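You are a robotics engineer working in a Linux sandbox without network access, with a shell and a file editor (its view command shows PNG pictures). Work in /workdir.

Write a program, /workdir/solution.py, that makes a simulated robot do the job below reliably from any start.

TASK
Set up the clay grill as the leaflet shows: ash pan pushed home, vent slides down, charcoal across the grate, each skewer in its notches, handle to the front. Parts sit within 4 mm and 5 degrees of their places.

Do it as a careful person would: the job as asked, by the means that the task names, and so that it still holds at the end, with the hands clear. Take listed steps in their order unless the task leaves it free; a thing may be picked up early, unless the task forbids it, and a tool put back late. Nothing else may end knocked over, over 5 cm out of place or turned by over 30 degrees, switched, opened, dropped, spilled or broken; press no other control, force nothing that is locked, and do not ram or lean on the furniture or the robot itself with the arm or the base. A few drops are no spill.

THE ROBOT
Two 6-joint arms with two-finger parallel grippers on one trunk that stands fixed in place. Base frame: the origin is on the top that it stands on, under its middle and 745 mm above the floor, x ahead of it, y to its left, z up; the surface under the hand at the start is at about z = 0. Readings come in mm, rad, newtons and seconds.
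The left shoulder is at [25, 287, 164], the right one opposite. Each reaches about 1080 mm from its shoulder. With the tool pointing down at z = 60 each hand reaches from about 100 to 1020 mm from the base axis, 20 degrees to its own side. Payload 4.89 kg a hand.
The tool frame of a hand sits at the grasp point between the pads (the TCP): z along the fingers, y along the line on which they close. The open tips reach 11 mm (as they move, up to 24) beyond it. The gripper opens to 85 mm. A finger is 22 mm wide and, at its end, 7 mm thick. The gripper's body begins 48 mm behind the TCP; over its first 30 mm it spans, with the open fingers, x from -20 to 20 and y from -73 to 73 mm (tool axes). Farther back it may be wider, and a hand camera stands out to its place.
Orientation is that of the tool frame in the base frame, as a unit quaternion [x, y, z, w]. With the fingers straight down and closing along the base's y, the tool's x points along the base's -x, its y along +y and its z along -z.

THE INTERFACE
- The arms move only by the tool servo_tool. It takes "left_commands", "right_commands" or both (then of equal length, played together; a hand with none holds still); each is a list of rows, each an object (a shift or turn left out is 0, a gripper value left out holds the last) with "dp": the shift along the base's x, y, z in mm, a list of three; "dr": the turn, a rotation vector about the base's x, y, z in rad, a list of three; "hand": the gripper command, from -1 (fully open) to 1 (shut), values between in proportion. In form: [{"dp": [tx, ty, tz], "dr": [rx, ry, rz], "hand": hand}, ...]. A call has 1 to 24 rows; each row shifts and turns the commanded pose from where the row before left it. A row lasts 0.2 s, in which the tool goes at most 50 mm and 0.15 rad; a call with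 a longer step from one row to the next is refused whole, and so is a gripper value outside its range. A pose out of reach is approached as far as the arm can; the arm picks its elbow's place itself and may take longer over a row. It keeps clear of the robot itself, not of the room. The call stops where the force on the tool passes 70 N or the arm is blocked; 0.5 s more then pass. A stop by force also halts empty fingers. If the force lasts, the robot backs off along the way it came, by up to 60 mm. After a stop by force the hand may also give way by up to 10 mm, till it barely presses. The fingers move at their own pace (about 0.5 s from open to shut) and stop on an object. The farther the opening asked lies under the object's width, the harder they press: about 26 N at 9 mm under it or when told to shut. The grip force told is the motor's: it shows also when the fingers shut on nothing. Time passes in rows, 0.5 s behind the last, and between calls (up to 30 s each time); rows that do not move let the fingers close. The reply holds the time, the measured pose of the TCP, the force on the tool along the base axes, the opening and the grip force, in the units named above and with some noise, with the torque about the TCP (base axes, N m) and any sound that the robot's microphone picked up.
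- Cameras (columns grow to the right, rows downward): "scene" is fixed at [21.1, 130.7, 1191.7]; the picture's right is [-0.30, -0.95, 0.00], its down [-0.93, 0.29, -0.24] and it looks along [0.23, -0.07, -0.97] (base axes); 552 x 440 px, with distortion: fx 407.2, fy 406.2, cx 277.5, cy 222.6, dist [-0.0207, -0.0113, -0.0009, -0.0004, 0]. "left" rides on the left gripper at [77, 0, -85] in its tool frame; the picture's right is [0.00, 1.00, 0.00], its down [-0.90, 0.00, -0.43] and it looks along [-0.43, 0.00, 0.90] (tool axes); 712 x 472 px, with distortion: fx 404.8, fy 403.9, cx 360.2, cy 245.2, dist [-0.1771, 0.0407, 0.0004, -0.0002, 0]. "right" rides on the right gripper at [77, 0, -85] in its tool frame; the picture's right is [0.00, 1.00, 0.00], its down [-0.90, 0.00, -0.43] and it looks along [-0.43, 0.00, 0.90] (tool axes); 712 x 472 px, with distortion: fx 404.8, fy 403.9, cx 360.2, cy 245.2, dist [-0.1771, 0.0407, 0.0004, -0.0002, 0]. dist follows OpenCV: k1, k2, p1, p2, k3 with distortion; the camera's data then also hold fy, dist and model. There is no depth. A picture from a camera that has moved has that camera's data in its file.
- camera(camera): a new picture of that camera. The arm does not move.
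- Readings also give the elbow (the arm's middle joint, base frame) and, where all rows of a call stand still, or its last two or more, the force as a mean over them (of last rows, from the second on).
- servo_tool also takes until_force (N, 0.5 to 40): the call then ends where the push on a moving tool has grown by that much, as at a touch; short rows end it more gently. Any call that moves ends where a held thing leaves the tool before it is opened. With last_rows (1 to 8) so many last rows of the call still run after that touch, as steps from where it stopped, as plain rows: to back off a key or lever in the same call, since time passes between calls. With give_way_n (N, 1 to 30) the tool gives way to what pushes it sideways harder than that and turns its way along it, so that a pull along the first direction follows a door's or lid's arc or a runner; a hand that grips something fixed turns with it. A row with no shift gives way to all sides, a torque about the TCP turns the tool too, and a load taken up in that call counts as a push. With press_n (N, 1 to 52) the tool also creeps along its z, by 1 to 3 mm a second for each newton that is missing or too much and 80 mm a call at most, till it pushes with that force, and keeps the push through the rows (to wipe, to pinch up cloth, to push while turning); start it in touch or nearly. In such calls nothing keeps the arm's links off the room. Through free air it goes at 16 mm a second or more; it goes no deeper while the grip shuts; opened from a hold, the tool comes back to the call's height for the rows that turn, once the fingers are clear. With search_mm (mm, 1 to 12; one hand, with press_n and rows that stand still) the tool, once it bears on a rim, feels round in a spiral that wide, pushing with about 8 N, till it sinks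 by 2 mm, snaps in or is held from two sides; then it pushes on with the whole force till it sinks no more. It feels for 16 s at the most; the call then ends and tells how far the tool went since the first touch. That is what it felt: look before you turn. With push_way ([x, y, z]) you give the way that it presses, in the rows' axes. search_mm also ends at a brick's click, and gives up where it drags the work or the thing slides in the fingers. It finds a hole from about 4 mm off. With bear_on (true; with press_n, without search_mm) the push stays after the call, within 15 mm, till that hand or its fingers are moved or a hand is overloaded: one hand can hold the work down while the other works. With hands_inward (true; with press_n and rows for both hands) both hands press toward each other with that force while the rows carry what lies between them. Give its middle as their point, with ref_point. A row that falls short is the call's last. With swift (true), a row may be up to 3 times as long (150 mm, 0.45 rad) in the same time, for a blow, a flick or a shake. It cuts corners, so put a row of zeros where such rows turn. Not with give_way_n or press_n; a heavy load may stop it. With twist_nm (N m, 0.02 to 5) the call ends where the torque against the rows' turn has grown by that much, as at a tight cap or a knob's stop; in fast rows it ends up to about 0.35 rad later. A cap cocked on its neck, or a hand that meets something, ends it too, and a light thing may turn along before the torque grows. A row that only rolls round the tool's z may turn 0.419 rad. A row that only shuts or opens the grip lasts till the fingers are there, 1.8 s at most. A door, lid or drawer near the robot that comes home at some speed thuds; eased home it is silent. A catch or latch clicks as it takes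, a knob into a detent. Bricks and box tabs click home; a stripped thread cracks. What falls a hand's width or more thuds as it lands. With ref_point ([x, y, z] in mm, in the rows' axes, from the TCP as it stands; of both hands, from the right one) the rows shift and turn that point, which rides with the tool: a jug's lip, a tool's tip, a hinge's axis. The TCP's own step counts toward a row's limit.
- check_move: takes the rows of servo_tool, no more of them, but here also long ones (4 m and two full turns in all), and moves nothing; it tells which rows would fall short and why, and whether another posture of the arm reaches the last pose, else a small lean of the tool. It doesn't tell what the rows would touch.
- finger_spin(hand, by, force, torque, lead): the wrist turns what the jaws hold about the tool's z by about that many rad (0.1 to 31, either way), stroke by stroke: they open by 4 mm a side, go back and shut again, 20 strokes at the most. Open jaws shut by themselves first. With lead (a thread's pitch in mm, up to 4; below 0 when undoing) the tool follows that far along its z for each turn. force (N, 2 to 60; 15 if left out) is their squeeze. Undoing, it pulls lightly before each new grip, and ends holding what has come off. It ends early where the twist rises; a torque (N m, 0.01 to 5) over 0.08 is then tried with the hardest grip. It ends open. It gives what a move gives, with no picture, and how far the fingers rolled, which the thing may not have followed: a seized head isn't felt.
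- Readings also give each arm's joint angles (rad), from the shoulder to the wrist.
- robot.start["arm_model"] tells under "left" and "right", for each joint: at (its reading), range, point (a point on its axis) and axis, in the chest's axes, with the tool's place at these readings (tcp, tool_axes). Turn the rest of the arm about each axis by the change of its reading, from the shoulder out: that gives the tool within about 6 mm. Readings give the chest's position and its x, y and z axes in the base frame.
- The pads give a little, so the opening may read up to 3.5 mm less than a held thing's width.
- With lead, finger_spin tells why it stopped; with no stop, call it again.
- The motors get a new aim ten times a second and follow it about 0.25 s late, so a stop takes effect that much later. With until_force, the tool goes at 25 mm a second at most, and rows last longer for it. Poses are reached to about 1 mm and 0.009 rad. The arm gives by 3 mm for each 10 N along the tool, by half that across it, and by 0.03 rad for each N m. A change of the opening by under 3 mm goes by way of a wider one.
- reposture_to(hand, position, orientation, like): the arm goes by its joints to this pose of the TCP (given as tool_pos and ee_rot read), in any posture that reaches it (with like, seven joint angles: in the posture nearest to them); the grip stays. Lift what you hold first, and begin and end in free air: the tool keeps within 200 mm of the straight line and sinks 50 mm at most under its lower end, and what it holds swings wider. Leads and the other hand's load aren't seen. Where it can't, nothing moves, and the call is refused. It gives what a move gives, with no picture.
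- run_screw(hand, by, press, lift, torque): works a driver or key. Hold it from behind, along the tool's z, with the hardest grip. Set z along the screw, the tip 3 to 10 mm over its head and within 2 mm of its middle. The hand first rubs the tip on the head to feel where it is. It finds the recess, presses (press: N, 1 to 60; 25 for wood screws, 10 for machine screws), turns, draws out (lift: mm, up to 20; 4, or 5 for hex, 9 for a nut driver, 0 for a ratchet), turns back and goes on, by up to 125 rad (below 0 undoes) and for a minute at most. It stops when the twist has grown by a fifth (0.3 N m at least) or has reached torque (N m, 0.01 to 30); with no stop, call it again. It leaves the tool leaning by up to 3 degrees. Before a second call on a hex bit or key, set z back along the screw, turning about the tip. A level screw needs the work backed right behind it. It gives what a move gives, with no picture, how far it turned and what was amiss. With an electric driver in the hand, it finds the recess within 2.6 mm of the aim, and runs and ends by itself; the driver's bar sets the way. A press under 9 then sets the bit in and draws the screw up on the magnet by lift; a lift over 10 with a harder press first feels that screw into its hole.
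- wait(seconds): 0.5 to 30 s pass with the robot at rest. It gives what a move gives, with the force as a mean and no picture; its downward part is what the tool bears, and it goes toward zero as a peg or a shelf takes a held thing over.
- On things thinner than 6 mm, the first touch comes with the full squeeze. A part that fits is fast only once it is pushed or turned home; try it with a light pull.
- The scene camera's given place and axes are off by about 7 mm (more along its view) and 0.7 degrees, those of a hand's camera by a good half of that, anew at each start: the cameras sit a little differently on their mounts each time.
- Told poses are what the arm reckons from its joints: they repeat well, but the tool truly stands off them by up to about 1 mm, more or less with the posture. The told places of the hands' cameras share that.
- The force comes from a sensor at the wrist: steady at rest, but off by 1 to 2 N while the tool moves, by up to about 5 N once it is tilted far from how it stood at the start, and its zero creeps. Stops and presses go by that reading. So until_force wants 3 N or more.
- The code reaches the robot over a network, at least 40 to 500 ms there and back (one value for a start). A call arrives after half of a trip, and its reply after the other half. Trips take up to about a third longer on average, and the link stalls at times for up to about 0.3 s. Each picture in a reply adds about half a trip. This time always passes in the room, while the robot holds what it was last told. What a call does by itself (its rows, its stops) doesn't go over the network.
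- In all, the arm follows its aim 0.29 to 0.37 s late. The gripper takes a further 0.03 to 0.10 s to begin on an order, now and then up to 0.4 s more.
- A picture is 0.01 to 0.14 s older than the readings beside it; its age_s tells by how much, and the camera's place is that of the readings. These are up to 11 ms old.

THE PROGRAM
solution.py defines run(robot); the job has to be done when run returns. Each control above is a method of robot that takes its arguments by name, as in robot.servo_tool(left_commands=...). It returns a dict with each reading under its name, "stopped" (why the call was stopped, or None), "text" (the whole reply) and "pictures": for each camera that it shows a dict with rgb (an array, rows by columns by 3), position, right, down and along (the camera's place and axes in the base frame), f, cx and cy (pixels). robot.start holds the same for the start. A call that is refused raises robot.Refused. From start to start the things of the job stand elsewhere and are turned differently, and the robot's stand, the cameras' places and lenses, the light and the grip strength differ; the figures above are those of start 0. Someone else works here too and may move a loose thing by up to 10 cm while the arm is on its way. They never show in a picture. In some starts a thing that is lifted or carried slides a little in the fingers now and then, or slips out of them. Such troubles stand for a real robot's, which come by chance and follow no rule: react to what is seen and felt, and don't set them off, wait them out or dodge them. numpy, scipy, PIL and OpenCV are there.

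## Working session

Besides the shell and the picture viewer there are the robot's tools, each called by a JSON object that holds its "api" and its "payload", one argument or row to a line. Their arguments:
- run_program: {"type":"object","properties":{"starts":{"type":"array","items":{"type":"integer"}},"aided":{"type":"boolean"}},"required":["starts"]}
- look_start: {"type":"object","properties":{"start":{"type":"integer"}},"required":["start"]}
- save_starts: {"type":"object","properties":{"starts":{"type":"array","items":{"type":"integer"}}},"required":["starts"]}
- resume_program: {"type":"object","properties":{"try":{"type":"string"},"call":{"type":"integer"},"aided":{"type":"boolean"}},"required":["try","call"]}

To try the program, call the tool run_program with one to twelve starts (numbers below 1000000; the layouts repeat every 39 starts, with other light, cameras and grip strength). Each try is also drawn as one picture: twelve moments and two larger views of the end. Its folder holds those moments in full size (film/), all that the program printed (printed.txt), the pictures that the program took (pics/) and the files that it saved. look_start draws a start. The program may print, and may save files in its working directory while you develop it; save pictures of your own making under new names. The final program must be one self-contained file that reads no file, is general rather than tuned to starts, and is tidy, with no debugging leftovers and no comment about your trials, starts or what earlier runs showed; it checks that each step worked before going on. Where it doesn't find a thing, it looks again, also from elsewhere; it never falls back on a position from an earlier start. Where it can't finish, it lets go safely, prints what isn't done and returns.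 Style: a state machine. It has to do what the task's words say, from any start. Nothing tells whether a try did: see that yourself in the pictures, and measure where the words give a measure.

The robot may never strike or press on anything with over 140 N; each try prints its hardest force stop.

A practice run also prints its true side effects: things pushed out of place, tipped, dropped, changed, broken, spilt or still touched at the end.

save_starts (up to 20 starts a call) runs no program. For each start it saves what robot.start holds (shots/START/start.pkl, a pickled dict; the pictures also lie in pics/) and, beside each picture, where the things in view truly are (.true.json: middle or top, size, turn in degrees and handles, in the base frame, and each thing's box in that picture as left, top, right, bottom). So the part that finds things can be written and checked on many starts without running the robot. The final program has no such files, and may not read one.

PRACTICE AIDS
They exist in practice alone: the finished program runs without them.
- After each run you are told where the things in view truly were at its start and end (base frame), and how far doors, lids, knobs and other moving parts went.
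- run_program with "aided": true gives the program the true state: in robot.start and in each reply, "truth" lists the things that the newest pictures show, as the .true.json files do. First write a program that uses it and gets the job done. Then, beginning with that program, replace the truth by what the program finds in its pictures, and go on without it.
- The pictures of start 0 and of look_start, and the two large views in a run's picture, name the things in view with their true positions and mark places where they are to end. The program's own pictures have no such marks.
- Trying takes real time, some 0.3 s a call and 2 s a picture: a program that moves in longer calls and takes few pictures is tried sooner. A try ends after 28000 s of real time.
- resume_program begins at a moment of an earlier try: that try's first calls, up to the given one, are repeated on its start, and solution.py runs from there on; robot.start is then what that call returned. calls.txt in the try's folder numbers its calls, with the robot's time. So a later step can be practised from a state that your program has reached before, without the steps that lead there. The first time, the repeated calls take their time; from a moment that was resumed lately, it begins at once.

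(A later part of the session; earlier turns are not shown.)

```bash
cd /workdir; cat dev/src/10_geometry.py dev/src/20_shapes.py
```

```text
"""Sets up the clay grill as its leaflet shows.

The hand cameras survey the table, and each part is found by fitting its outline to the
pictures. A state machine then takes the leaflet's steps in order. For each part it plans a
grip that clears the room, looks again, grips, measures the part in the hand, seats it by
touch and checks the result. Lengths are in mm, angles in rad and poses are 4 x 4 matrices.
"""
import functools
import itertools
import math
from collections import Counter, namedtuple

import cv2
import numpy as np
from scipy.linalg import block_diag
from scipy.ndimage import maximum_filter1d, uniform_filter1d
from scipy.spatial.transform import Rotation

# ------------------------------------------------------------------------------- geometry

X, Y, Z = np.eye(3)
DEG = math.pi / 180


def shift(x=0.0, y=0.0, z=0.0):
    pose = np.eye(4)
    pose[:3, 3] = x, y, z
    return pose


def turn(axis, angle):
    pose = np.eye(4)
    pose[:3, :3] = cv2.Rodrigues(np.asarray(axis, float) * angle)[0]
    return pose


def standing(x, y, yaw, z=0.0):
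    return shift(x, y, z) @ turn(Z, yaw)


def nudge(step):
    """The pose for a step of three shifts and a rotation vector."""
    return shift(*step[:3]) @ turn(step[3:6], 1.0)


def inverse(pose):
    back = np.eye(4)
    back[:3, :3] = pose[:3, :3].T
    back[:3, 3] = -pose[:3, :3].T @ pose[:3, 3]
    return back


def moved(pose, points):
    return np.asarray(points, float) @ pose[:3, :3].T + pose[:3, 3]


def yaw_of(pose):
    return math.atan2(pose[1, 0], pose[0, 0])


def wrapped(angle):
    return (angle + math.pi) % (2 * math.pi) - math.pi


def difference(start, end):
    """The shift and the rotation vector that lead from one pose to another, in base axes."""
    spin = Rotation.from_matrix(end[:3, :3] @ start[:3, :3].T).as_rotvec()
    return end[:3, 3] - start[:3, 3], spin


def apart(first, second):
    """The distance and the angle between two poses."""
    return tuple(float(np.linalg.norm(part)) for part in difference(first, second))


def between(start, end, share):
    step, spin = difference(start, end)
    pose = turn(spin, share) @ start
    pose[:3, 3] = start[:3, 3] + share * step
    return pose


def unit(vectors):
    return vectors / np.maximum(np.linalg.norm(vectors, axis=-1, keepdims=True), 1e-9)


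def beads(start, end, radius, count):
    """Balls (x, y, z, radius) strung evenly along a line."""
    share = np.linspace(0, 1, count)[:, None]
    return np.c_[(1 - share) * start + share * end, np.full(count, float(radius))]


def moved_balls(pose, balls):
    return np.c_[moved(pose, balls[:, :3]), balls[:, 3]]


def ball_gap(first, second):
    """The least distance between two sets of balls."""
    a, b = first[:, :3], second[:, :3]
    square = (a * a).sum(1)[:, None] + (b * b).sum(1) - 2 * a @ b.T
    return float((np.sqrt(square.clip(0)) - first[:, 3:] - second[:, 3]).min())


class Solid:
    """A union of boxes, each a pose and three half sizes."""

    def __init__(self, poses=(), halves=()):
        self.poses = np.array(poses, float).reshape(-1, 4, 4)
        self.halves = np.array(halves, float).reshape(-1, 3)

    def __add__(self, other):
        return Solid(np.r_[self.poses, other.poses], np.r_[self.halves, other.halves])

    def at(self, pose):
        return Solid(pose @ self.poses, self.halves)

    def grown(self, margin):
        return Solid(self.poses, self.halves + margin)

    def distances(self, points):
        """From each box to each point; below zero inside."""
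        local = (points - self.poses[:, None, :3, 3]) @ self.poses[:, :3, :3]
        over = np.abs(local) - self.halves[:, None]
        return np.sqrt((over.clip(0) ** 2).sum(2)) + over.max(2).clip(None, 0)

    def distance(self, points):
        return self.distances(points).min(0, initial=np.inf)

    def gap(self, balls, enough=40.0):
        """The least distance to a set of balls, as far as it is under what is enough."""
        low, high = (balls[:, :3] - balls[:, 3:]).min(0), (balls[:, :3] + balls[:, 3:]).max(0)
        extent = (np.abs(self.poses[:, :3, :3]) @ self.halves[:, :, None])[:, :, 0] + enough
        near = ((self.poses[:, :3, 3] + extent > low) & (self.poses[:, :3, 3] - extent < high)).all(1)
        gaps = Solid(self.poses[near], self.halves[near]).distance(balls[:, :3]) - balls[:, 3]
        return float(gaps.min(initial=enough))

    def crossed(self, eye, points, length=1.0):
        """Which lines from the eye to the points, times a length, pass through a box."""
        rays = (points - eye).T
        hit = np.zeros(len(points), bool)
        for pose, half in zip(self.poses, self.halves):
            origin = (eye - pose[:3, 3]) @ pose[:3, :3]
            scale = 1 / (pose[:3, :3].T @ rays + 1e-9)
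            first, second = (-half - origin)[:, None] * scale, (half - origin)[:, None] * scale
            enter = np.minimum(first, second).max(0).clip(0)
            hit |= enter < np.maximum(first, second).min(0).clip(None, length)
        return hit

    def skin(self, spacing):
        """Points all over the outside."""
        points = []
        for pose, half in zip(self.poses, self.halves):
            ticks = [np.linspace(-h, h, math.ceil(2 * h / spacing) + 1) for h in half]
            points.append(moved(pose, list(itertools.product(*ticks))))
        points = np.vstack(points)
        return points[self.distance(points) > -0.1]

    def edges(self):
        """The twelve edges of every box, as pairs of end points."""
        corners = np.array(list(itertools.product((-1, 1), repeat=3)))
        pairs = [(i, i + bit) for i in range(8) for bit in (1, 2, 4) if not i & bit]
        return [moved(pose, corners[list(pair)] * half)
                for pose, half in zip(self.poses, self.halves) for pair in pairs]


def box(x, y, z):
    """A box from its three ranges; a single number stands for a range about zero."""
    spans = np.array([(-s, s) if np.isscalar(s) else sorted(s) for s in (x, y, z)], float)
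    return Solid([shift(*spans.mean(1))], [(spans[:, 1] - spans[:, 0]) / 2])


def union(solids):
    return sum(solids, Solid())


def doubled(solid):
    """A solid together with its copy half a turn about z."""
    return solid + solid.at(turn(Z, math.pi))


def beam(start, end, half_width, half_depth=None, across=X):
    """A box laid along a line."""
    start, end = np.asarray(start, float), np.asarray(end, float)
    along = unit(end - start)
    side = np.cross(along, across)
    side = unit(side if np.linalg.norm(side) > 0.1 else np.cross(along, Y))
    pose = shift(*(start + end) / 2)
    pose[:3, :3] = np.c_[np.cross(side, along), side, along]
    return Solid([pose], [(half_width, half_depth or half_width, np.linalg.norm(end - start) / 2)])




# --------------------------------------------------------------------------- the things' shapes

# Ranges of brightness, redness and greenness, as logarithms and against the table's wood.
TINTS = {
    "white": ((0.45, 9), (-0.8, -0.35), (-0.15, 0.1)),
    "paper": ((-0.2, 0.8), (-0.7, -0.3), (-0.15, 0.1)),
    "steel": ((-0.3, 0.8), (-0.8, -0.42), (-0.15, 0.1)),
    "iron": ((-0.7, -0.05), (-0.8, -0.33), (-0.15, 0.1)),
    "black": ((-9, -0.55), (-1.0, -0.22), (-0.2, 0.1)),
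    "blue": ((-0.8, 0.5), (-9, -0.85), (-0.2, 0.1)),
    "green": ((-0.3, 9), (-0.6, 0.0), (0.19, 9)),
    "brown": ((-0.7, 0.3), (0.19, 9), (-0.3, 0.0)),
    "red": ((-9, 9), (0.1, 9), (-9, -0.2)),
    "wood": ((-0.55, 0.4), (-0.15, 0.15), (-0.08, 0.08)),
}
TINT_BLUR = np.array([0.2, 0.15, 0.08])


def loop(points):
    return list(zip(points, points[1:] + points[:1]))


def tops(solid):
    """The edges round the top faces of a solid's boxes."""
    return [edge for i, edge in enumerate(solid.edges()) if i % 12 in (3, 4, 7, 10)]


def marks(edges, spacing, weight=1.0, radius=0.0, outline_only=False):
    """Rows of point, direction, length stood for, weight, signed radius and the outline flag."""
    rows = []
    for start, end in np.array(edges, float).reshape(-1, 2, 3):
        length = np.linalg.norm(end - start)
        count = max(1, round(length / spacing) - 1)
        rows += [[*(start + (end - start) * (i + 1) / (count + 1)), *unit(end - start),
                  length / (count + 1), weight, radius, outline_only] for i in range(count)]
    return np.array(rows).reshape(-1, 10)


def rod_marks(start, end, radius, spacing):
    return np.vstack([marks([(start, end)], spacing, radius=side * radius) for side in (-1, 1)])


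def ball_marks(centre, radius):
    return np.array([[*centre, math.sin(a), math.cos(a), 0, 3, 1, side * radius, False]
                     for a in np.linspace(-1, 1, 9) for side in (-1, 1)])


class Shape:
    """A kind of thing: its bulk, the edges that pictures show of it and its look from above.

    The look is a height, the size of a chart's cell and a list of patches: tint, weight, boxes.
    """

    def __init__(self, name, solid, look, creases=(), outline=1.0, spacing=4.0, extra=(),
                 height=0.0, symmetry=1, sure=0.75):
        self.name, self.solid, self.look, self.height = name, solid, look, height
        self.sure = sure
        self.turns = [turn(Z, 2 * math.pi * i / symmetry) for i in range(symmetry)]
        rows = [marks(creases, spacing), *extra]
        if outline:
            rows.append(marks(solid.edges(), spacing, outline, outline_only=True))
        self.marks = np.vstack(rows)
        self.core = solid.grown(-0.4)
        points = solid.skin(11.0)
        self.balls = np.c_[points, np.zeros(len(points))]
        self.radius = np.linalg.norm(points[:, :2], axis=1).max()

    def edges_seen(self, eye):
        """The rows of the marks that an eye sees, with round things brought to their outline."""
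        rows = self.marks.copy()
        aside = unit(np.cross(rows[:, 3:6], rows[:, :3] - eye))
        rows[:, :3] += rows[:, 8:9] * aside
        keep = (rows[:, 8] != 0) | ~self.core.crossed(eye, rows[:, :3])
        unsure = keep & (rows[:, 9] > 0)
        left, right = (self.solid.crossed(eye, rows[unsure, :3] + side * aside[unsure], 9.0)
                       for side in (-0.3, 0.3))
        keep[unsure] = left != right
        return rows[keep]


def ring(outer_x, outer_y, inner_x, inner_y, z):
    return doubled(box(outer_x, (inner_y, outer_y), z) + box((inner_x, outer_x), inner_y, z))


def make_grill():
    walls = ring(125, 67.5, 107, 49.5, (12, 115))
    inside = box(107, 49.5, (12, 26)) + doubled(box((77, 107), 49.5, (26, 58)))
    rails = doubled(union(box((125, 133), y, (26.5, top)) for y, top in ((20, 30), ((20, 30), 70), ((-30, -20), 70))))
    rim = tops(box(125, 67.5, (0, 115)) + box(106.6, 49.3, (0, 114)))
    look = 115, 4, [("white", 0.7, ring(125, 67.5, 107, 49.5, 1)), ("black", 0.3, box(100, 42, 1))]
    return Shape("grill", walls + inside + rails, look, rim, outline=0, symmetry=2)


def make_leaflet():
    foot, top, back = (0, -96.5, 0), (0, 96.5, 265), (0, 96.5, 0)
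    solid = beam(foot, top, 210, 1) + beam(foot, back, 210, 1) + beam(top, back, 210, 1)
    corners, beside = (box(x, (-96.5, -60), 1) + box(-x, (-96.5, -60), 1)
                       for x in np.array([(170, 210), (220, 250)]))
    look = 12, 5, [("paper", 0.6, box(210, (-96.5, -70), 1)), ("paper", 0.3, corners),
                   ("wood", 0.4, box(210, (-118, -104), 1)), ("wood", 0.3, beside)]
    return Shape("leaflet", solid, look, outline=0)


def make_dish():
    solid = box(80, 90, (0, 5)) + ring(82.5, 92.5, 77, 87, (0, 11))
    sides = [edge for sign in (-1, 1) for edge in (((82.5 * sign, -78, 10), (82.5 * sign, 78, 10)),
                                                  ((-68, 92.5 * sign, 10), (68, 92.5 * sign, 10)))]
    return Shape("dish", solid, (8, 4, [("blue", 1, box(80, 90, 1))]), sides, outline=0, symmetry=2)


def make_pan():
    tray, front = box(75, (-43, 72), (0, 16)), box(80, (-45.8, -42.8), (0, 30))
    tab = box(3.8, (-71.7, -45.8), (5, 27))
    walls = [box((72, 75), (-43, 72), (0, 16)), box((-75, -72), (-43, 72), (0, 16)),
             box(75, (69, 72), (0, 16)), box(75, (-43, 72), (0, 3))]
    rim = [edge for x, y in ((75, 72), (72, 69))
           for edge in loop([(-x, -43, 16), (-x, y, 16), (x, y, 16), (x, -43, 16)])[:3]]
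    look = 16, 3, [("steel", 0.85, tray), ("black", 0.15, tab)]
    return Shape("ash pan", union(walls) + front + tab, look, rim + tops(front), outline=0.4, spacing=3)


def make_slide():
    plate, tab = box((-15, -12), 25, (0, 44)), box((-12, 15), 5, (9, 33))
    look = 36, 1.5, [("steel", 1, tab + box((-15.5, -11.5), 25, 1))]
    return Shape("vent slide", plate + tab, look, tops(plate + tab), outline=0.35, spacing=2)


def make_grate():
    plate, ribs = box(105, 48, (0, 6)), doubled(box((31, 35), 25, (6, 22)))
    slots = union(box((x - 2.6, x + 2.6), 33.5, (0, 6)) for x in (-88, -66, -44, -16, 0, 16, 44, 66, 88))
    return Shape("grate", plate + ribs, (6, 3, [("iron", 1, plate)]), tops(slots), symmetry=2)


def make_log():
    solid = union(box(10.3, 42, 17.8).at(turn(Y, i * math.pi / 3)) for i in range(3))
    return Shape("log", solid, (20, 3, [("black", 1, box(20, 42, 1))]), spacing=3, height=17.8, symmetry=2)


def make_frame():
    plate = ring(129, 71.5, 107, 49.5, (12, 15))
    skirt = ring(129, 71.5, 126.5, 69, (0, 12))
    pockets = union(box((108, 127), (y - 9.6, y + 9.6), (15, 25)) for y in (-55, 55))
    look = 12, 3, [("black", 1, plate)]
    return Shape("rim frame", plate + skirt + doubled(pockets), look, symmetry=2)


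def make_bar():
    ticks = -123, -72.7, -59.3, -6.7, 6.7, 59.3, 72.7, 123
    teeth = union(box(ticks[i:i + 2], 6, (9, 16)) for i in range(0, 8, 2))
    look = 16, 2, [("steel", 1, box(123, 6, 1))]
    return Shape("notched bar", box(123, 6, (0, 9)) + teeth, look, tops(teeth), outline=0.3,
                 spacing=2.5, symmetry=2)


def make_skewer(name, tint, radius, beaded):
    food = box(radius, 39, radius)
    rows = [rod_marks((0, -105, 0), (0, -41, 0), 2, 3), rod_marks((0, 41, 0), (0, 64, 0), 2, 3),
            marks([((-2, -105, 0), (2, -105, 0))], 1)]
    if beaded:
        rows += [ball_marks((0, y, 0), radius) for y in (-26, 0, 26)]
        plan = union(box(*sizes, 1).at(shift(y=y)) for y in (-26, 0, 26) for sizes in ((12, 6), (7, 12)))
    else:
        ends = [((-7, y, 7), (7, y, 7)) for y in (-39, 39)]
        rows += [rod_marks((0, -39, 0), (0, 39, 0), radius, 3), marks(ends, 2)]
        plan = food
    solid = food.grown([-1, 0, -1]) + box(2, (-105, 72), 2)
    return Shape(name + " skewer", solid, (radius + 4, 2, [(tint, 1, plan)]), outline=0, extra=rows,
                 height=radius)


GRILL, LEAFLET, DISH, PAN, SLIDE = make_grill(), make_leaflet(), make_dish(), make_pan(), make_slide()
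GRATE, LOG, FRAME, BAR = make_grate(), make_log(), make_frame(), make_bar()
DUMPLING = make_skewer("dumpling", "white", 13, True)
LEEK = make_skewer("leek", "green", 11, False)
MEATBALL = make_skewer("meatball", "brown", 13, True)
SKEWERS = DUMPLING, LEEK, MEATBALL
```

```bash
cd /workdir; cat dev/src/30_arm.py dev/src/40_hand.py
```

```text
# -------------------------------------------------------------------------- the robot's body

FULL_GAP = 85.0
DOWN = turn(Y, math.pi)
LINK_BEADS = block_diag(*(np.linspace((1, 0), (0, 1), count) for count in (4, 4, 14, 4, 12, 5, 4, 4)))


def tip_reach(gap):
    """How far the finger tips stand beyond the grasp point; they swing on a link."""
    return math.sqrt(57.15 ** 2 - ((gap - 10) / 2) ** 2) - 32.95


def finger_joints(gap):
    """The finger tip's reach, and the ends of one finger's outer and inner link."""
    half, tip = gap / 2, tip_reach(gap)
    outer = np.array([[0, half + 24, tip - 45], [0, 56 + 0.1 * gap, -60 - 0.32 * gap]])
    inner = np.array([[0, half + 8, tip - 44], [0, 13, -70]])
    return tip, outer, inner


def finger_pads(gap):
    tip = tip_reach(gap)
    return doubled(box(11, (gap / 2, gap / 2 + 7), (tip - 37.5, tip)))


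def finger_mounts(gap):
    """What carries the pads, as the hand's own camera has it in the way."""
    tip, outer, inner = finger_joints(gap)
    back = box(7.5, (gap / 2 + 7, gap / 2 + 13.5), (tip - 40, tip - 4))
    knuckle = box(14, (gap / 2, gap / 2 + 32), (tip - 56, tip - 37))
    return doubled(back + knuckle + beam(*outer, 14, 8) + beam(*inner, 19.5, 7))


@functools.lru_cache(maxsize=200)
def hand_balls(gap):
    """The gripper and its camera, in the tool frame."""
    tip, outer, inner = finger_joints(gap)
    half = gap / 2
    finger = [beads([x, half + 3.5, tip - 3.5], [x, half + 3.5, tip - 34], 3.5, 6)
              for x in (-7.5, -2.5, 2.5, 7.5)]
    for side in (-1, 1):
        finger += [beads([4 * side, half + 9, tip - 11], [4 * side, half + 9, tip - 36], 4, 4),
                   beads(*(outer + 7 * side * X), 8, 5), beads(*(inner + 12 * side * X), 8, 4)]
    finger = np.vstack(finger)
    collar = [(26 * math.cos(a), 26 * math.sin(a), -114, 12) for a in np.arange(8) * math.pi / 4]
    body = [(0, 0, -68, 20), (0, 22, -85, 21), (0, -22, -85, 21), (0, 0, -138, 38),
            (81, 0, -98, 20), (52, 0, -117, 10), (-43, 0, -93, 16), (-43, 0, -110, 16)]
    return np.vstack([finger, finger * [1, -1, 1, 1], collar, body])


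class Linkage:
    """Kinematics of one arm, with its elbow up and its wrist pointing outward."""

    def __init__(self, start, name):
        model = start["arm_model"][name]
        points = np.array(model["point"])
        self.side = 1 if name == "left" else -1
        self.base = points[0] + start["chest position"]
        self.limits = np.delete(np.array(model["range"]), 2, axis=0)
        across = np.array(model["axis"][1])
        flat = points - np.outer(points @ across, across)
        self.upper, self.fore = np.linalg.norm(flat[3:5] - flat[2:4], axis=1)
        self.offset = abs((points[5] - points[0]) @ across)
        self.wrist = abs((points[6] - points[5]) @ model["axis"][5])
        self.hand = abs((model["tcp"] - points[5]) @ model["axis"][6])

    def skeleton(self, joints):
        """Elbow and wrist in the arm's plane, the ways across it and along the wrist, the tool."""
        heading = -self.side * joints[0]
        out = np.array([math.cos(heading), math.sin(heading), 0])
        across = np.array([-out[1], out[0], 0])
        leans = joints[1], joints[1] + joints[2], joints[1] + joints[2] - joints[3] + math.pi / 2
        upper, fore, along = (math.sin(lean) * out + math.cos(lean) * Z for lean in leans)
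        elbow = self.base + self.upper * upper
        wrist = elbow + self.fore * fore
        inward = -self.side * across
        under = math.cos(leans[2]) * out - math.sin(leans[2]) * Z
        tool_z = math.sin(joints[4]) * under + math.cos(joints[4]) * inward
        aside = math.cos(joints[4]) * under - math.sin(joints[4]) * inward
        tool_x = -math.cos(joints[5]) * along - math.sin(joints[5]) * aside
        tool = shift(*(wrist + self.offset * inward + self.wrist * along + self.hand * tool_z))
        tool[:3, :3] = np.c_[tool_x, np.cross(tool_z, tool_x), tool_z]
        return elbow, wrist, inward, along, tool

    def tool(self, joints):
        return self.skeleton(joints)[4]

    def solve(self, tool):
        """The joint angles for a tool pose, or None where it is out of reach."""
        tool_x, tool_z = tool[:3, 0], tool[:3, 2]
        centre = tool[:3, 3] - self.hand * tool_z - self.base
        radius = math.hypot(*centre[:2])
        if radius < self.offset + 20:
            return None
        heading = math.atan2(centre[1], centre[0]) + self.side * math.asin(self.offset / radius)
        out = np.array([math.cos(heading), math.sin(heading), 0])
        inward = self.side * np.array([out[1], -out[0], 0])
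        if abs(tool_z @ inward) > 0.9:
            return None
        bend = math.acos(tool_z @ inward)
        lean = math.atan2(-tool_z[2], tool_z @ out)
        along = math.sin(lean) * out + math.cos(lean) * Z
        wrist = centre - self.wrist * along
        far, high = wrist @ out, wrist[2]
        cosine = (far ** 2 + high ** 2 - self.upper ** 2 - self.fore ** 2) / (2 * self.upper * self.fore)
        if abs(cosine) > 0.975:
            return None
        elbow = math.acos(cosine)
        shoulder = math.atan2(far, high) - math.atan2(
            self.fore * math.sin(elbow), self.upper + self.fore * cosine)
        under = math.cos(lean) * out - math.sin(lean) * Z
        aside = math.cos(bend) * under - math.sin(bend) * inward
        joints = np.array([wrapped(-self.side * heading), shoulder, elbow,
                           shoulder + elbow - lean + math.pi / 2, bend,
                           math.atan2(-tool_x @ aside, -tool_x @ along)])
        within = (joints > self.limits[:, 0] + 0.06) & (joints < self.limits[:, 1] - 0.06)
        return joints if within.all() else None

    def links(self, joints):
        """Column, shoulder, upper arm, elbow, forearm and three wrist links: ends and radius."""
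        elbow, wrist, inward, along, tool = self.skeleton(joints)
        base, corner = self.base, wrist + self.offset * inward
        centre = corner + self.wrist * along
        return [(base - 130 * Z, base + 20 * Z, 62), (base + 40 * inward, base + 158 * inward, 60),
                (base + 138 * inward, elbow + 138 * inward, 50),
                (elbow + 27 * inward, elbow + 147 * inward, 56),
                (elbow + 7 * inward, wrist + 7 * inward, 40),
                (wrist - 13 * inward, wrist + 127 * inward, 41),
                (corner - 10 * along, centre + 10 * along, 41),
                (centre - 20 * tool[:3, 2], centre + 80 * tool[:3, 2], 41)]

    def balls(self, joints):
        """The links as balls, in groups: column and shoulder, upper arm, forearm, wrist."""
        ends = np.array([[*start, radius, *end, radius] for start, end, radius in self.links(joints)])
        return np.split(LINK_BEADS @ ends.reshape(-1, 4), (8, 22, 38))

    def solid(self, joints):
        return union(beam(start, end, radius).grown([0, 0, 0.7 * radius])
                     for start, end, radius in self.links(joints))


def joint_angles(reply, name):
    return np.delete(np.array(reply[name + "_joint angles"], float), 2)




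# ------------------------------------------------------------------------------ moving a hand

MARGIN = 18.0


class Setback(Exception):
    """A step has not gone as planned; the job may still go on."""


class Hand:
    """One arm with its gripper and its camera."""

    def __init__(self, robot, name):
        self.robot, self.name = robot, name
        self.arm = Linkage(robot.start, name)
        self.mount = Placed(None, CAMERA_MOUNT)
        self.load = None
        self.read(robot.start)
        self.aim = self.pose

    def read(self, reply):
        self.pose = shift(*reply[self.name + "_tool_pos"])
        self.pose[:3, :3] = Rotation.from_quat(reply[self.name + "_ee_rot"]).as_matrix()
        self.joints = joint_angles(reply, self.name)
        self.gap = reply[self.name + "_finger_gap"]
        self.force = np.array(reply[self.name + "_wrist_force"])

    def send(self, rows, **options):
        reply = self.robot.servo_tool(**{self.name + "_commands": rows}, **options)
        self.read(reply)
        return reply["stopped"]

    def follow(self, path, step=40.0, spin=0.12, **options):
        """Goes through the poses. Returns why it stopped short of the last, or None."""
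        poses = [self.aim]
        for goal in path:
            start = poses[-1]
            distance, angle = apart(start, goal)
            count = max(1, math.ceil(distance / step), math.ceil(angle / spin))
            poses += [between(start, goal, (i + 1) / count) for i in range(count)]
        for first in range(0, len(poses) - 1, 24):
            part = poses[first:first + 25]
            steps = [difference(*pair) for pair in zip(part, part[1:])]
            stop = self.send([{"dp": dp.tolist(), "dr": dr.tolist()} for dp, dr in steps], **options)
            distance, angle = apart(self.pose, part[-1])
            if stop or distance > 6 or angle > 0.06:
                self.aim = self.pose
                return stop or "the arm fell short"
            self.aim = part[-1]
        return None

    def move(self, path, **options):
        """Goes through the poses, where nothing should be in the way."""
        stop = self.follow(path, **options)
        if stop:
            raise Setback(f"the {self.name} hand stopped on its way: {stop}")
        step, spin = difference(self.aim, self.pose)
        aim = turn(spin * (np.abs(spin) > 0.009), 1) @ self.aim
        aim[:3, 3] = self.aim[:3, 3] + step * (np.abs(step) > 1.0)
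        self.aim = aim

    def set_gap(self, gap):
        self.send([{"hand": float(np.clip(1 - 2 * gap / FULL_GAP, -1, 1))}])

    def balls(self, joints):
        hand = hand_balls(FULL_GAP)
        return np.vstack(self.arm.balls(joints) + [moved_balls(self.arm.tool(joints), hand[hand[:, 3] > 5])])


class Space:
    """What an arm has to keep clear of: the things in the room, the other arm and itself."""

    def __init__(self, arm, solid, other, gaps, load=None):
        self.arm, self.solid, self.other, self.load = arm, solid, other, load
        self.hand = np.vstack([hand_balls(gap) for gap in gaps])

    def clearance(self, tool):
        """The free room in mm at a tool pose. The robot won't come as near to itself as to things."""
        joints = self.arm.solve(tool)
        if joints is None:
            return -math.inf
        shoulder, upper, fore, wrist = self.arm.balls(joints)
        hand = moved_balls(tool, self.hand)
        bulk, links, root = hand[hand[:, 3] > 5], np.r_[upper, fore, wrist], np.r_[shoulder, upper]
        own = [ball_gap(bulk, upper) - 38, ball_gap(bulk, shoulder) - 20, ball_gap(wrist, root) - 36]
        if self.other is not None:
            own.append(ball_gap(np.r_[links, bulk], self.other) - 45)
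            root = np.r_[root, self.other]
        free = [2 * min(own) + 2, self.solid.gap(hand), self.solid.gap(links) - 10]
        if self.load is not None:
            load = moved_balls(tool, self.load)
            free += [self.solid.gap(load), ball_gap(load, root) - 5]
        return min(free)

    def least(self, poses, floor=0.0):
        """The least free room at some tool poses; it stops at the first that is under a floor."""
        room = math.inf
        for pose in poses:
            room = min(room, self.clearance(pose))
            if room < floor:
                break
        return room

    def passes(self, path, margin):
        """Whether the arm can follow the poses in one posture, and with that much room."""
        joints = [self.arm.solve(pose) for pose in path]
        if any(angles is None for angles in joints) or np.abs(np.diff(joints, axis=0)).max() > 0.7:
            return False
        return self.least(path[::-4] + path, margin) >= margin

    def route(self, start, end):
        """A clear way between two tool poses, as a list of legs, or None."""
        return self.low_route(start, end) or self.winding_route(start, end)

    def low_route(self, start, end):
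        """The lowest clear way that goes up, round the arm's column and down."""
        base = self.arm.base
        tight = [min(self.clearance(pose) - 1, 6) for pose in (start, end)]
        for rise, radius in itertools.product((None, 0, 25, 60, 110, 180), (0, 340, 420)):
            height = -math.inf if rise is None else max(start[2, 3], end[2, 3]) + rise
            ends = [raised(pose, base, height, radius) for pose in (start, end)]
            legs = [straight(start, ends[0]), straight(ends[1], end)]
            if not all(len(leg) == 1 or self.passes(leg, room) for leg, room in zip(legs, tight)):
                continue
            for middle in swings(base, *ends):
                if self.passes(middle, MARGIN):
                    return [leg[1:] for leg in (legs[0], middle, legs[1]) if len(leg) > 1]
        return None

    def winding_route(self, start, end):
        """A way where two trees of joint moves meet, grown at random from its two ends."""
        ends = [self.arm.solve(pose) for pose in (start, end)]
        if any(joints is None for joints in ends):
            return None
        rooms = [min(self.clearance(pose) - 1, 6) for pose in (start, end)]

        def free(joints):
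            need = min(MARGIN, *(room + 50 * stride(joints, own) for room, own in zip(rooms, ends)))
            return self.clearance(self.arm.tool(joints)) >= need

        def advance(tree, aim):
            way = min(tree, key=lambda way: stride(way[-1], aim))
            steps = list(itertools.takewhile(free, joint_line(way[-1], aim)))
            tree += [way + [joints] for joints in steps[::-6]]
            return way + steps[-1:]

        random = np.random.default_rng(0)
        trees = [[ends[0]]], [[ends[1]]]
        for attempt in range(300):
            side, aim = attempt % 2, ends[0] + random.random() * (ends[1] - ends[0])
            aim += random.normal((0, -0.2, -0.1, -0.3, 0, 0), (0.5, 0.25, 0.35, 0.2, 0.2, 1.2))
            aim[3] = aim[1] + aim[2] + random.normal(0, 0.3)
            first = advance(trees[side], aim)
            second = advance(trees[1 - side], first[-1])
            if stride(first[-1], second[-1]) < 1e-6:
                way = (first + second[-2::-1])[::1 - 2 * side]
                legs = []
                while len(way) > 1:
                    skip = next((i for i in range(len(way) - 1, 1, -1)
                                 if all(map(free, joint_line(way[0], way[i])))), 1)
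                    legs.append([self.arm.tool(joints) for joints in joint_line(way[0], way[skip])])
                    way = way[skip:]
                return legs + [[end]]
        return None


def stride(first, second):
    """How far apart two sets of joint angles are, with the wrist counting less."""
    return float(np.linalg.norm((first - second) * (1, 1, 0.8, 0.45, 0.35, 0.3)))


def joint_line(start, end):
    return np.linspace(start, end, math.ceil(stride(start, end) / 0.033) + 1)[1:]


def raised(pose, base, height, radius):
    """A pose brought up to a height and out to a distance from the arm's column."""
    out = pose[:2, 3] - base[:2]
    out = unit(out) * max(0.0, radius - np.linalg.norm(out))
    return shift(*out, max(0.0, height - pose[2, 3])) @ pose


def straight(start, end, step=20.0):
    count = math.ceil(apart(start, end)[0] / step - 1e-6)
    return [start] + [between(start, end, (i + 1) / count) for i in range(count)]


def twist_of(tool):
    x, y, z, w = Rotation.from_matrix((tool @ DOWN)[:3, :3]).as_quat()
    return wrapped(2 * math.atan2(z, w))


def swings(base, start, end):
    """Ways round the arm's column, with the tool turning either way; a level load stays level."""
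    polar = np.array([(math.hypot(*out[:2]), math.atan2(out[1], out[0]), out[2])
                      for out in (start[:3, 3] - base, end[:3, 3] - base)])
    twists = twist_of(start), twist_of(end)
    leans = [turn(Z, -twist) @ pose for twist, pose in zip(twists, (start, end))]
    reach, heading, height = polar[1] - polar[0]
    length = math.hypot(reach, heading * polar[:, 0].max(), height)
    short = wrapped(twists[1] - twists[0])
    for spin in (short, short - math.copysign(2 * math.pi, short)):
        count = max(1, math.ceil(length / 28), math.ceil((abs(spin) + apart(*leans)[1]) / 0.115))
        path = []
        for share in np.linspace(0, 1, count + 1):
            far, way, high = polar[0] + share * (polar[1] - polar[0])
            pose = turn(Z, twists[0] + share * spin) @ between(*leans, share)
            pose[:3, 3] = base + (far * math.cos(way), far * math.sin(way), high)
            path.append(pose)
        yield path
```

```bash
cd /workdir; cat dev/src/50_vision.py dev/src/60_workshop.py
```

```text
# ------------------------------------------------------------------------------------- seeing

CAMERA_MOUNT = shift(76.7, 0, -84.4) @ turn(Y, -math.asin(0.4302)) @ turn(Z, math.pi / 2)


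class Placed:
    """A thing with its pose: in the base frame or, while a hand holds it, in the tool frame."""

    def __init__(self, shape, pose, held=False):
        self.shape, self.pose, self.held = shape, pose, held

    def solid(self):
        return self.shape.solid.at(self.pose)

    def balls(self):
        return moved_balls(self.pose, self.shape.balls)

    def pivot(self):
        """The frame in which the pose is corrected."""
        return np.eye(4) if self.held else shift(*self.pose[:3, 3])

    def correct(self, step):
        self.pose = self.pivot() @ nudge(step) @ inverse(self.pivot()) @ self.pose


class View:
    """A picture of a hand camera, with what of the robot stood in its way."""

    def __init__(self, picture, position, mount, gap, arms):
        self.rgb = cv2.GaussianBlur(picture["rgb"].astype(np.float32), (0, 0), 0.6)
        self.focus, self.centre = (picture["f"], picture["fy"]), (picture["cx"], picture["cy"])
        self.bend = picture["dist"][:4]
        axes = Rotation.from_matrix(np.c_[picture["right"], picture["down"], picture["along"]])
        self.tool = shift(*position)
        self.tool[:3, :3] = axes.as_matrix() @ CAMERA_MOUNT[:3, :3].T
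        self.mount, self.gap = mount, gap
        self.fingers = (finger_pads(gap) + finger_mounts(gap)).at(self.tool)
        self.arms = arms
        self.colours = None

    def camera(self):
        return self.tool @ self.mount.pose

    def eye(self):
        return self.camera()[:3, 3]

    def project(self, points):
        """The pixels of points, and which of them lie in the picture."""
        local = moved(inverse(self.camera()), points)
        x, y = local[:, :2].T / np.maximum(local[:, 2], 1.0)
        k1, k2, p1, p2 = self.bend
        square = x * x + y * y
        scale = 1 + k1 * square + k2 * square ** 2
        bent = np.c_[x * scale + 2 * p1 * x * y + p2 * (square + 2 * x * x),
                     y * scale + 2 * p2 * x * y + p1 * (square + 2 * y * y)]
        pixels = bent * self.focus + self.centre
        size = np.array(self.rgb.shape[1::-1])
        return pixels, (local[:, 2] > 20) & (pixels > 3).all(1) & (pixels < size - 4).all(1)

    def hidden(self, points, solid):
        return (self.fingers.grown(1.5) + self.arms + solid).crossed(self.eye(), points)

    def colour_map(self):
        """Brightness, redness and greenness of each pixel against the table's wood."""
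        if self.colours is None:
            level = np.log(self.rgb + 0.04 * np.percentile(self.rgb, 75))
            colours = level @ np.float32([[1 / 3, 1, -0.5], [1 / 3, 0, 1], [1 / 3, -1, -0.5]])
            some = colours[:300:3, ::3].reshape(-1, 3)
            warm = (some[:, 1] > 0.33) & (np.abs(some[:, 2]) < 0.2)
            self.colours = colours - np.median(some[warm] if warm.any() else some, axis=0)
        return self.colours


def sample(image, pixels):
    pixels = pixels.astype(np.float32)
    return cv2.remap(image, pixels[..., 0], pixels[..., 1], cv2.INTER_LINEAR,
                     borderMode=cv2.BORDER_REPLICATE)


def tinted(colours, tint):
    """How far colours are of a tint, from 0 to 1."""
    low, high = np.array(TINTS[tint]).T
    off = np.maximum(low - colours, colours - high) / TINT_BLUR
    return (1 - off.max(-1)).clip(0, 1).astype(np.float32)


class Chart:
    """The pictures laid onto a level plane, each spot from the camera most nearly above it."""

    def __init__(self, views, area, height, cell, solid):
        (x0, x1), (y0, y1) = area
        self.cell = cell
        self.spots = np.dstack(np.meshgrid(np.arange(x0, x1, cell), np.arange(y0, y1, cell), [height]))
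        size, thin = self.spots.shape[:2], max(1, round(7 / cell))
        coarse = self.spots[::thin, ::thin]
        self.colours, best = np.zeros((*size, 3), np.float32), np.zeros(size)
        for view in views:
            rays = coarse - view.eye()
            merit = -rays[..., 2] / np.linalg.norm(rays, axis=2) ** 2
            merit *= view.project(coarse.reshape(-1, 3))[1].reshape(merit.shape)
            merit[merit > 0] *= ~view.hidden(coarse[merit > 0], solid)
            merit = cv2.erode(merit, np.ones((2, 2)), anchor=(0, 0))
            merit = merit.repeat(thin, 0).repeat(thin, 1)[:size[0], :size[1]]
            better = merit > best
            pixels = np.zeros((*size, 2))
            pixels[better] = view.project(self.spots[better])[0]
            self.colours[better] = sample(view.colour_map(), pixels)[better]
            best[better] = merit[better]
        self.seen = best > 0

    def share(self, tint):
        return np.where(self.seen, tinted(self.colours, tint), np.float32(0.25))

    def matches(self, look, symmetry, count):
        """The best places for a look, as pairs of score and pose."""
        reach = max(np.linalg.norm(np.array(solid.edges())[..., :2], axis=2).max() for *_, solid in look)
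        ticks = np.arange(-math.ceil(reach / self.cell + 7), math.ceil(reach / self.cell + 8)) * self.cell
        plane = np.dstack(np.meshgrid(ticks, ticks, [0.0]))
        stencils = []
        for tint, weight, solid in look:
            flat = Solid(solid.poses, solid.halves + 999 * Z)
            distance = flat.distance(plane.reshape(-1, 3)).reshape(plane.shape[:2])
            inside = (0.5 - distance / self.cell).clip(0, 1)
            stencil = inside / inside.sum()
            if tint != "wood":
                around = (distance > 1.5 * self.cell) & (distance < 6 * self.cell)
                stencil -= around / around.sum()
            stencils.append((self.share(tint), (weight * stencil).astype(np.float32)))
        steps = math.ceil(2 * math.pi / symmetry * reach / (2.2 * self.cell))
        best, yaws = np.full(self.seen.shape, -1, np.float32), np.zeros(self.seen.shape)
        middle = (len(ticks) // 2,) * 2
        for yaw in np.arange(steps) * 2 * math.pi / symmetry / steps:
            spin = cv2.getRotationMatrix2D(middle, -yaw / DEG, 1)
            score = sum(cv2.filter2D(share, -1, cv2.warpAffine(stencil, spin, stencil.shape))
                        for share, stencil in stencils)
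            yaws[score > best] = yaw
            best = np.maximum(best, score)
        found = []
        for _ in range(count):
            row, column = np.unravel_index(best.argmax(), best.shape)
            found.append((float(best[row, column]), standing(*self.spots[row, column, :2], yaws[row, column])))
            cv2.circle(best, (int(column), int(row)), round(24 / self.cell), -1, -1)
        return found


class Trace:
    """How strong the picture's edges are across each edge mark of a thing, within a reach."""

    STEP = 0.5

    def __init__(self, view, thing, solid, spread, reach):
        parent = view.tool if thing.held else np.eye(4)
        pose, eye = parent @ thing.pose, view.eye()
        rows = thing.shape.edges_seen(moved(inverse(pose), eye))
        points, ways = moved(pose, rows[:, :3]), rows[:, 3:6] @ pose[:3, :3].T
        pixels, keep = view.project(points)
        if thing.shape is not PADS:
            keep[keep] = ~view.hidden(points[keep], solid)
        rows, points, ways, pixels = rows[keep], points[keep], ways[keep], pixels[keep]
        along = view.project(points + ways)[0] - pixels
        self.weights = rows[:, 7] * (np.linalg.norm(along, axis=1) * rows[:, 6] / 4).clip(0, 1)
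        along = unit(along)
        across = along[:, ::-1] * (-1, 1)
        pull = np.stack([((view.project(points + 0.1 * axis)[0] - pixels) * across).sum(1) / 0.1
                         for axis in (X, Y, Z)], axis=1)
        self.slopes = {}
        for item, frame, sign in ((thing, parent @ thing.pivot(), 1), (view.mount, view.tool @ view.mount.pivot(), -1)):
            moments = np.cross(points - frame[:3, 3], pull)
            self.slopes[item] = sign * np.c_[pull @ frame[:3, :3], moments @ frame[:3, :3]]
        swing = np.linalg.norm(self.slopes[thing] * spread, axis=1).max(initial=0)
        self.reach = math.ceil(min(reach + 2.2 * swing, 90))
        self.pixels, self.across, self.rows = pixels, across, rows
        if len(points):
            self.measure(view.rgb, along)

    def measure(self, rgb, along):
        offsets = np.arange(-self.reach - 1.5, self.reach + 1.6, self.STEP)
        line = self.pixels[:, None] + offsets[:, None] * self.across[:, None]
        profile = sum(sample(rgb, line + step * along[:, None]) for step in (-2.4, -1.2, 0, 1.2, 2.4)) / 5
        change = profile[:, 4:] - profile[:, :-4]
        level = uniform_filter1d(profile, 25, axis=1)[:, 2:-2] + 10
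        shading = (change * unit(level)).sum(2)
        contrast = np.sqrt(shading ** 2 + 9 * ((change ** 2).sum(2) - shading ** 2).clip(0))
        before, middle, after = contrast[:, :-2], contrast[:, 1:-1], contrast[:, 2:]
        peak = (middle > before) & (middle >= after)
        fine = 0.5 * (before - after) / np.minimum(before - 2 * middle + after, -1e-6)
        self.places = offsets[3:-3] + self.STEP * fine * peak
        relative = middle / np.linalg.norm(level[:, 1:-1], axis=2)
        self.strength = peak * relative ** 2 / (relative ** 2 + 0.09 ** 2)

    def scores(self, offsets, blur):
        """The edge strength met by each column of offsets."""
        width = 2 * round(blur / self.STEP) + 1
        table = uniform_filter1d(maximum_filter1d(self.strength, width, axis=1), width, axis=1)
        table[:, [0, -1]] = table.mean(1, keepdims=True)
        columns = ((offsets + self.reach) / self.STEP + 0.5).astype(int).clip(0, table.shape[1] - 1)
        return self.weights @ np.take_along_axis(table, columns, axis=1)

    def nearest(self, offsets, width):
        """For each mark, the way to the likeliest edge and how far it can be trusted."""
        misses = self.places - offsets[:, None]
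        trust = self.strength * np.exp(-0.5 * (misses / width) ** 2)
        best = trust.argmax(1)[:, None]
        return (np.take_along_axis(table, best, axis=1)[:, 0] for table in (misses, trust))


def traces(views, thing, solid, spread=0.0, reach=5.0):
    found = [Trace(view, thing, solid, spread, reach) for view in views]
    return [trace for trace in found if trace.weights.sum() > 0.5]


def rough_fit(views, thing, solid, spread):
    """Moves a thing to where most of its edges are met, by a narrowing random search."""
    found = traces(views, thing, solid, spread)
    if not found:
        return
    random = np.random.default_rng(0)
    total = sum(trace.weights.sum() for trace in found)
    swing = max(trace.reach for trace in found) - 5
    best, scale = np.zeros((1, 6)), 1.1
    while True:
        steps = np.r_[best, best[random.integers(len(best), size=900)] + scale * random.normal(size=(900, 6))]
        steps *= spread > 0
        blur = max(0.7, 0.11 * scale * swing)
        score = sum(trace.scores(trace.slopes[thing] @ (steps * spread).T, blur) for trace in found)
        best = steps[np.argsort(0.004 * (steps ** 2).sum(1) - score / total)[:25]]
        if scale * swing < 1.5:
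            break
        scale *= 0.45
    thing.correct(best[0] * spread)


def fine_fit(sights, spreads, widths=(1.6, 1.0)):
    """Adjusts poses and camera mounts, each within its spread, till the edges match."""
    items = list(spreads)
    spread = np.concatenate([spreads[item] for item in items])
    done = np.zeros(len(spread))
    for width in widths:
        found = [trace for sight in sights for trace in traces(*sight, reach=2 + 2 * width)]
        slopes = [np.hstack([trace.slopes.get(item, np.zeros((len(trace.weights), 6))) for item in items])
                  * spread for trace in found]
        step = np.zeros(len(spread))
        for _ in range(5):
            stiffness, push = np.eye(len(spread)), -(done + step)
            for trace, slope in zip(found, slopes):
                misses, trust = trace.nearest(slope @ step, width)
                weighted = slope.T * trust * trace.weights
                stiffness, push = stiffness + weighted @ slope, push + weighted @ misses
            step += np.linalg.solve(stiffness, push)
        done += step
        for item, part in zip(items, (step * spread).reshape(-1, 6)):
            item.correct(part)


def support(views, thing, solid):
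    """The share of a thing's edges that the pictures bear out, and how many of them are in view."""
    met = total = 0.0
    for trace in traces(views, thing, solid):
        _, trust = trace.nearest(np.zeros(len(trace.weights)), 1.3)
        met += trace.weights @ (trust / 0.6).clip(0, 1)
        total += trace.weights.sum()
    return met / (total + 3), total


def spread_of(sideways, spin, rise=0.0, tilt=0.0):
    return np.array([sideways, sideways, rise, tilt * DEG, tilt * DEG, spin * DEG])


def locate(views, thing, solid, spread):
    """Fits one thing to the pictures and returns its support."""
    rough_fit(views, thing, solid, spread)
    fine_fit([(views, thing, solid)], {thing: spread})
    return support(views, thing, solid)[0]


def make_pads():
    tip, inner = tip_reach(FULL_GAP), FULL_GAP / 2
    lines = [((11, side * y, tip - 34), (11, side * y, tip - 5)) for side in (-1, 1) for y in (inner, inner + 7)]
    lines += [((-7, side * inner, tip), (7, side * inner, tip)) for side in (-1, 1)]
    lines += [((-11, side * inner, tip - 30), (-11, side * inner, tip - 5)) for side in (-1, 1)]
    return Shape("finger pads", finger_pads(FULL_GAP), None, lines, outline=0, spacing=1.5)


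PADS = make_pads()


def best_fit(views, thing, solid, spread, starts):
    """Fits a thing from each of some poses, keeps the fit with the most support and returns that."""
    fits = []
    for thing.pose in starts:
        fits.append((locate(views, thing, solid, spread), thing.pose))
    backing, thing.pose = max(fits, key=lambda fit: fit[0])
    return backing


def calibrate_by_pads(views):
    """Corrects the place of a camera on its hand by where it shows the open fingers."""
    pads, spread = Placed(PADS, np.eye(4), held=True), spread_of(2.5, 0, 4)
    best_fit(views[:2], pads, Solid(), spread, [shift(x, y) for x in range(-10, 11, 5) for y in range(-10, 11, 5)])
    best_fit(views, pads, Solid(), spread, [shift(*pads.pose[:2, 3], z) for z in range(-18, 19, 4)])
    views[0].mount.correct(np.r_[-pads.pose[:3, 3], 0, 0, 0])


def calibrate_by_grill(views, grill):
    """Corrects a camera's mount and the grill's pose together, and returns the grill's support."""
    pads = Placed(PADS, np.eye(4), held=True)
    rough_fit(views, grill, Solid(), spread_of(4, 2))
    spreads = {grill: spread_of(5, 2, 0.3), views[0].mount: spread_of(3, 0.5, 3, 0.5)}
    for widths in ((7, 7, 5, 4), (2.5, 1.6, 1, 1)):
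        fine_fit([(views, grill, Solid()), (views[-1:], pads, Solid())], spreads, widths)
    return min(support([view], grill, Solid())[0] for view in views[-2:])


def likely_places(views, shape, area, solid, count):
    """Where in an area the pictures have the look of a shape, as pairs of score and pose."""
    height, cell, patches = shape.look
    symmetry = 2 if shape in SKEWERS else len(shape.turns)
    found = Chart(views, area, height, cell, solid).matches(patches, symmetry, count)
    return [(score, pose) for score, pose in found if score > 0.45]


def search(views, shape, area, solid, count, ground):
    """Up to so many things of a shape that stand in an area beside a solid, the surest first."""
    cell, skewer = shape.look[1], shape in SKEWERS
    spread = spread_of(1.3 * cell, 40 * cell / shape.radius + 0.5, 1.5 * skewer)
    found = []
    for score, pose in likely_places(views, shape, area, solid, count + 3):
        for flip in range(1 + skewer):
            thing = Placed(shape, pose @ standing(0, 0, flip * math.pi, ground(pose) + shape.height))
            backing = locate(views, thing, solid, spread)
            if backing > shape.sure:
                found.append((score + 2 * backing, thing))
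    things = []
    for _, thing in sorted(found, key=lambda pair: -pair[0]):
        if solid.gap(thing.balls()) > -2.5:
            things.append(thing)
            solid += thing.solid()
    return things[:count]


def front_shown(views, pose):
    """Whether the grill's side toward -y of a pose bears the red seal; None where none shows it."""
    seal = moved(pose, [(41 + x, -67.5, 79 + z) for x in (-3, 0, 3) for z in (-3, 0, 3)])
    shares = []
    for view in views:
        pixels, inside = view.project(seal)
        facing = unit(view.eye() - seal[4]) @ -pose[:3, 1]
        if facing > 0.22 and inside.all() and not view.hidden(seal, Solid()).any():
            shares.append(tinted(sample(view.colour_map(), pixels[None]), "red").mean())
    return bool(max(shares) > 0.4) if shares else None


def station(eye, target, heading):
    """The tool pose with the camera at an eye, looking at a target, its fingers on one side."""
    along = unit(np.subtract(target, eye))
    right = unit(np.cross([math.cos(heading), math.sin(heading), 0], along))
    camera = shift(*eye)
    camera[:3, :3] = np.c_[right, np.cross(along, right), along]
    return camera @ inverse(CAMERA_MOUNT)


# ------------------------------------------------------------------------------- the workshop

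TABLE, MAST = box(1500, 1500, (-60, -3)), box(46, 46, (0, 175)) + box(18, 18, (0, 1200))
WHOLE_TABLE = (0, 820), (-880, 680)
PARKS = [np.array([swing, -0.4, 1.6, 1.2, math.pi / 2, 0]) for swing in (-0.6, -1.1, -0.1, 0.3)]


class Workshop:
    """The table with what is known to stand on it, and the two hands, of which one works at a time."""

    def __init__(self, robot):
        self.robot = robot
        self.hands = [Hand(robot, name) for name in ("left", "right")]
        self.things, self.seated = [], {}
        self.grill, self.extent = None, None
        self.unknown = box((330, 1500), 1500, (0, 280)) + box((200, 330), 1500, (0, 100))

    def other(self, hand):
        return self.hands[hand is self.hands[0]]

    def all(self, *shapes):
        return [thing for thing in self.things if thing.shape in shapes]

    def loose(self, *shapes):
        """The things of some shapes, or of all, that are neither the grill nor seated in it."""
        return [thing for thing in (self.all(*shapes) if shapes else self.things)
                if thing is not self.grill and thing not in self.seated.values()]

    def solid(self, *without):
        """The things that stand in the room, as far as they can hide others."""
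        return union(thing.solid() for thing in self.things if thing.shape is not DISH and thing not in without)

    def room(self, *without):
        """All that a hand must not meet."""
        return TABLE + MAST + self.unknown + self.solid(*without) + union(t.solid() for t in self.all(DISH))

    def ground(self, pose):
        """The height of what lies under a place: the dish's floor or the table."""
        point = np.array([[*pose[:2, 3], 2.0]])
        return 5.0 * any(dish.solid().distance(point)[0] < 0 for dish in self.all(DISH))

    def space(self, hand, other_joints=None):
        other = self.other(hand)
        other_balls = other.balls(other.joints if other_joints is None else other_joints)
        load = hand.load.balls() if hand.load else None
        return Space(hand.arm, self.room(), other_balls, [min(hand.gap, FULL_GAP)], load)

    def travel(self, hand, pose):
        """Takes a hand to a pose past the other arm as it stands. Returns whether there was a way."""
        legs = self.space(hand).route(hand.aim, pose)
        for leg in legs or ():
            hand.move(leg)
        return legs is not None

    def parks(self, hand, poses=()):
        """The joint angles at which a hand can wait while the other is at some poses, the present ones first."""
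        for joints in sorted(PARKS, key=lambda joints: np.abs(joints - hand.joints).max() > 0.1):
            if Space(self.other(hand).arm, Solid(), hand.balls(joints), [FULL_GAP]).least(poses, 2) >= 2:
                yield joints

    def park(self, hand, joints):
        return np.abs(joints - hand.joints).max() < 0.1 or self.travel(hand, hand.arm.tool(joints))

    def reach(self, hand, pose, then=()):
        """Takes a hand to a pose, with the other arm clear of it and of the poses to follow.

        Returns whether there was a way.
        """
        other = self.other(hand)
        for joints in self.parks(other, [pose, *then]):
            space = self.space(hand, joints)
            legs = space.clearance(pose) >= 1 and space.route(hand.aim, pose)
            if legs and self.park(other, joints):
                for leg in legs:
                    hand.move(leg)
                return True
        return False

    def look(self, hand):
        picture = self.robot.camera(camera=hand.name)["pictures"][hand.name]
        arms = union(each.arm.solid(each.joints) for each in self.hands) + MAST
        return View(picture, hand.pose[:3, 3], hand.mount, hand.gap, arms)

    def look_from(self, hand, poses):
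        """A view from the first of some tool poses that a hand can reach, as a list of one or none."""
        for pose in poses:
            if self.space(hand, PARKS[1]).clearance(pose) > 18 and self.reach(hand, pose):
                return [self.look(hand)]
        return []

    def look_down(self, hand, x, y, height):
        """A view of the table from above a spot or, near the arm's column, from a little farther out."""
        spot = np.array([x, y, 0.0])
        out = unit(spot - hand.arm.base * (1, 1, 0))
        return self.look_from(hand, [station(spot + height * Z + far * out, spot, heading)
                                     for heading in (0, 0.8, -0.8) for far in (0, 50, 100, 150)])

    def look_at(self, hand, target, offset):
        """A view of a target from an offset, with the hand turned as little as may be."""
        now = hand.aim[:3, 0] * -1
        headings = sorted(np.arange(8) * math.pi / 4,
                          key=lambda way: abs(wrapped(way - math.atan2(now[1], now[0]))))
        return self.look_from(hand, [station(target + scale * np.asarray(offset), target, heading)
                                     for scale in (1, 1.3) for heading in headings])

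    def look_near(self, target, offset):
        """Such a view by whichever hand can take it, the one that is out first."""
        for hand in sorted(self.hands, key=lambda hand: math.dist(hand.pose[:3, 3], target)):
            views = self.look_at(hand, np.array(target), offset)
            if views:
                return views
        return []

    def survey(self, spots, height=480.0):
        """Views of the table from above, from a list of spots for each hand."""
        return [view for hand, own in zip(self.hands, spots) for spot in own
                for view in self.look_down(hand, *spot, height)]

    def find(self, views, shape, area, count):
        """Adds up to so many things of a shape from an area to what is known, and returns them."""
        found = search(views, shape, area, self.solid(), count, self.ground)
        self.things += found
        return found

    def fence(self):
        """Marks the table to the left and right of the known things as not to be entered."""
        points = np.vstack([thing.balls() for thing in self.things])
        self.extent = (200, points[:, 0].max() - 60), (points[:, 1].min(), points[:, 1].max())
        low, high = points[:, 1].min() - 130, points[:, 1].max() + 100
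        self.unknown = (box((330, 1500), (high, 1500), (0, 280)) + box((200, 330), (high, 1500), (0, 100))
                        + box((200, 1500), (-1500, low), (0, 100)))
```

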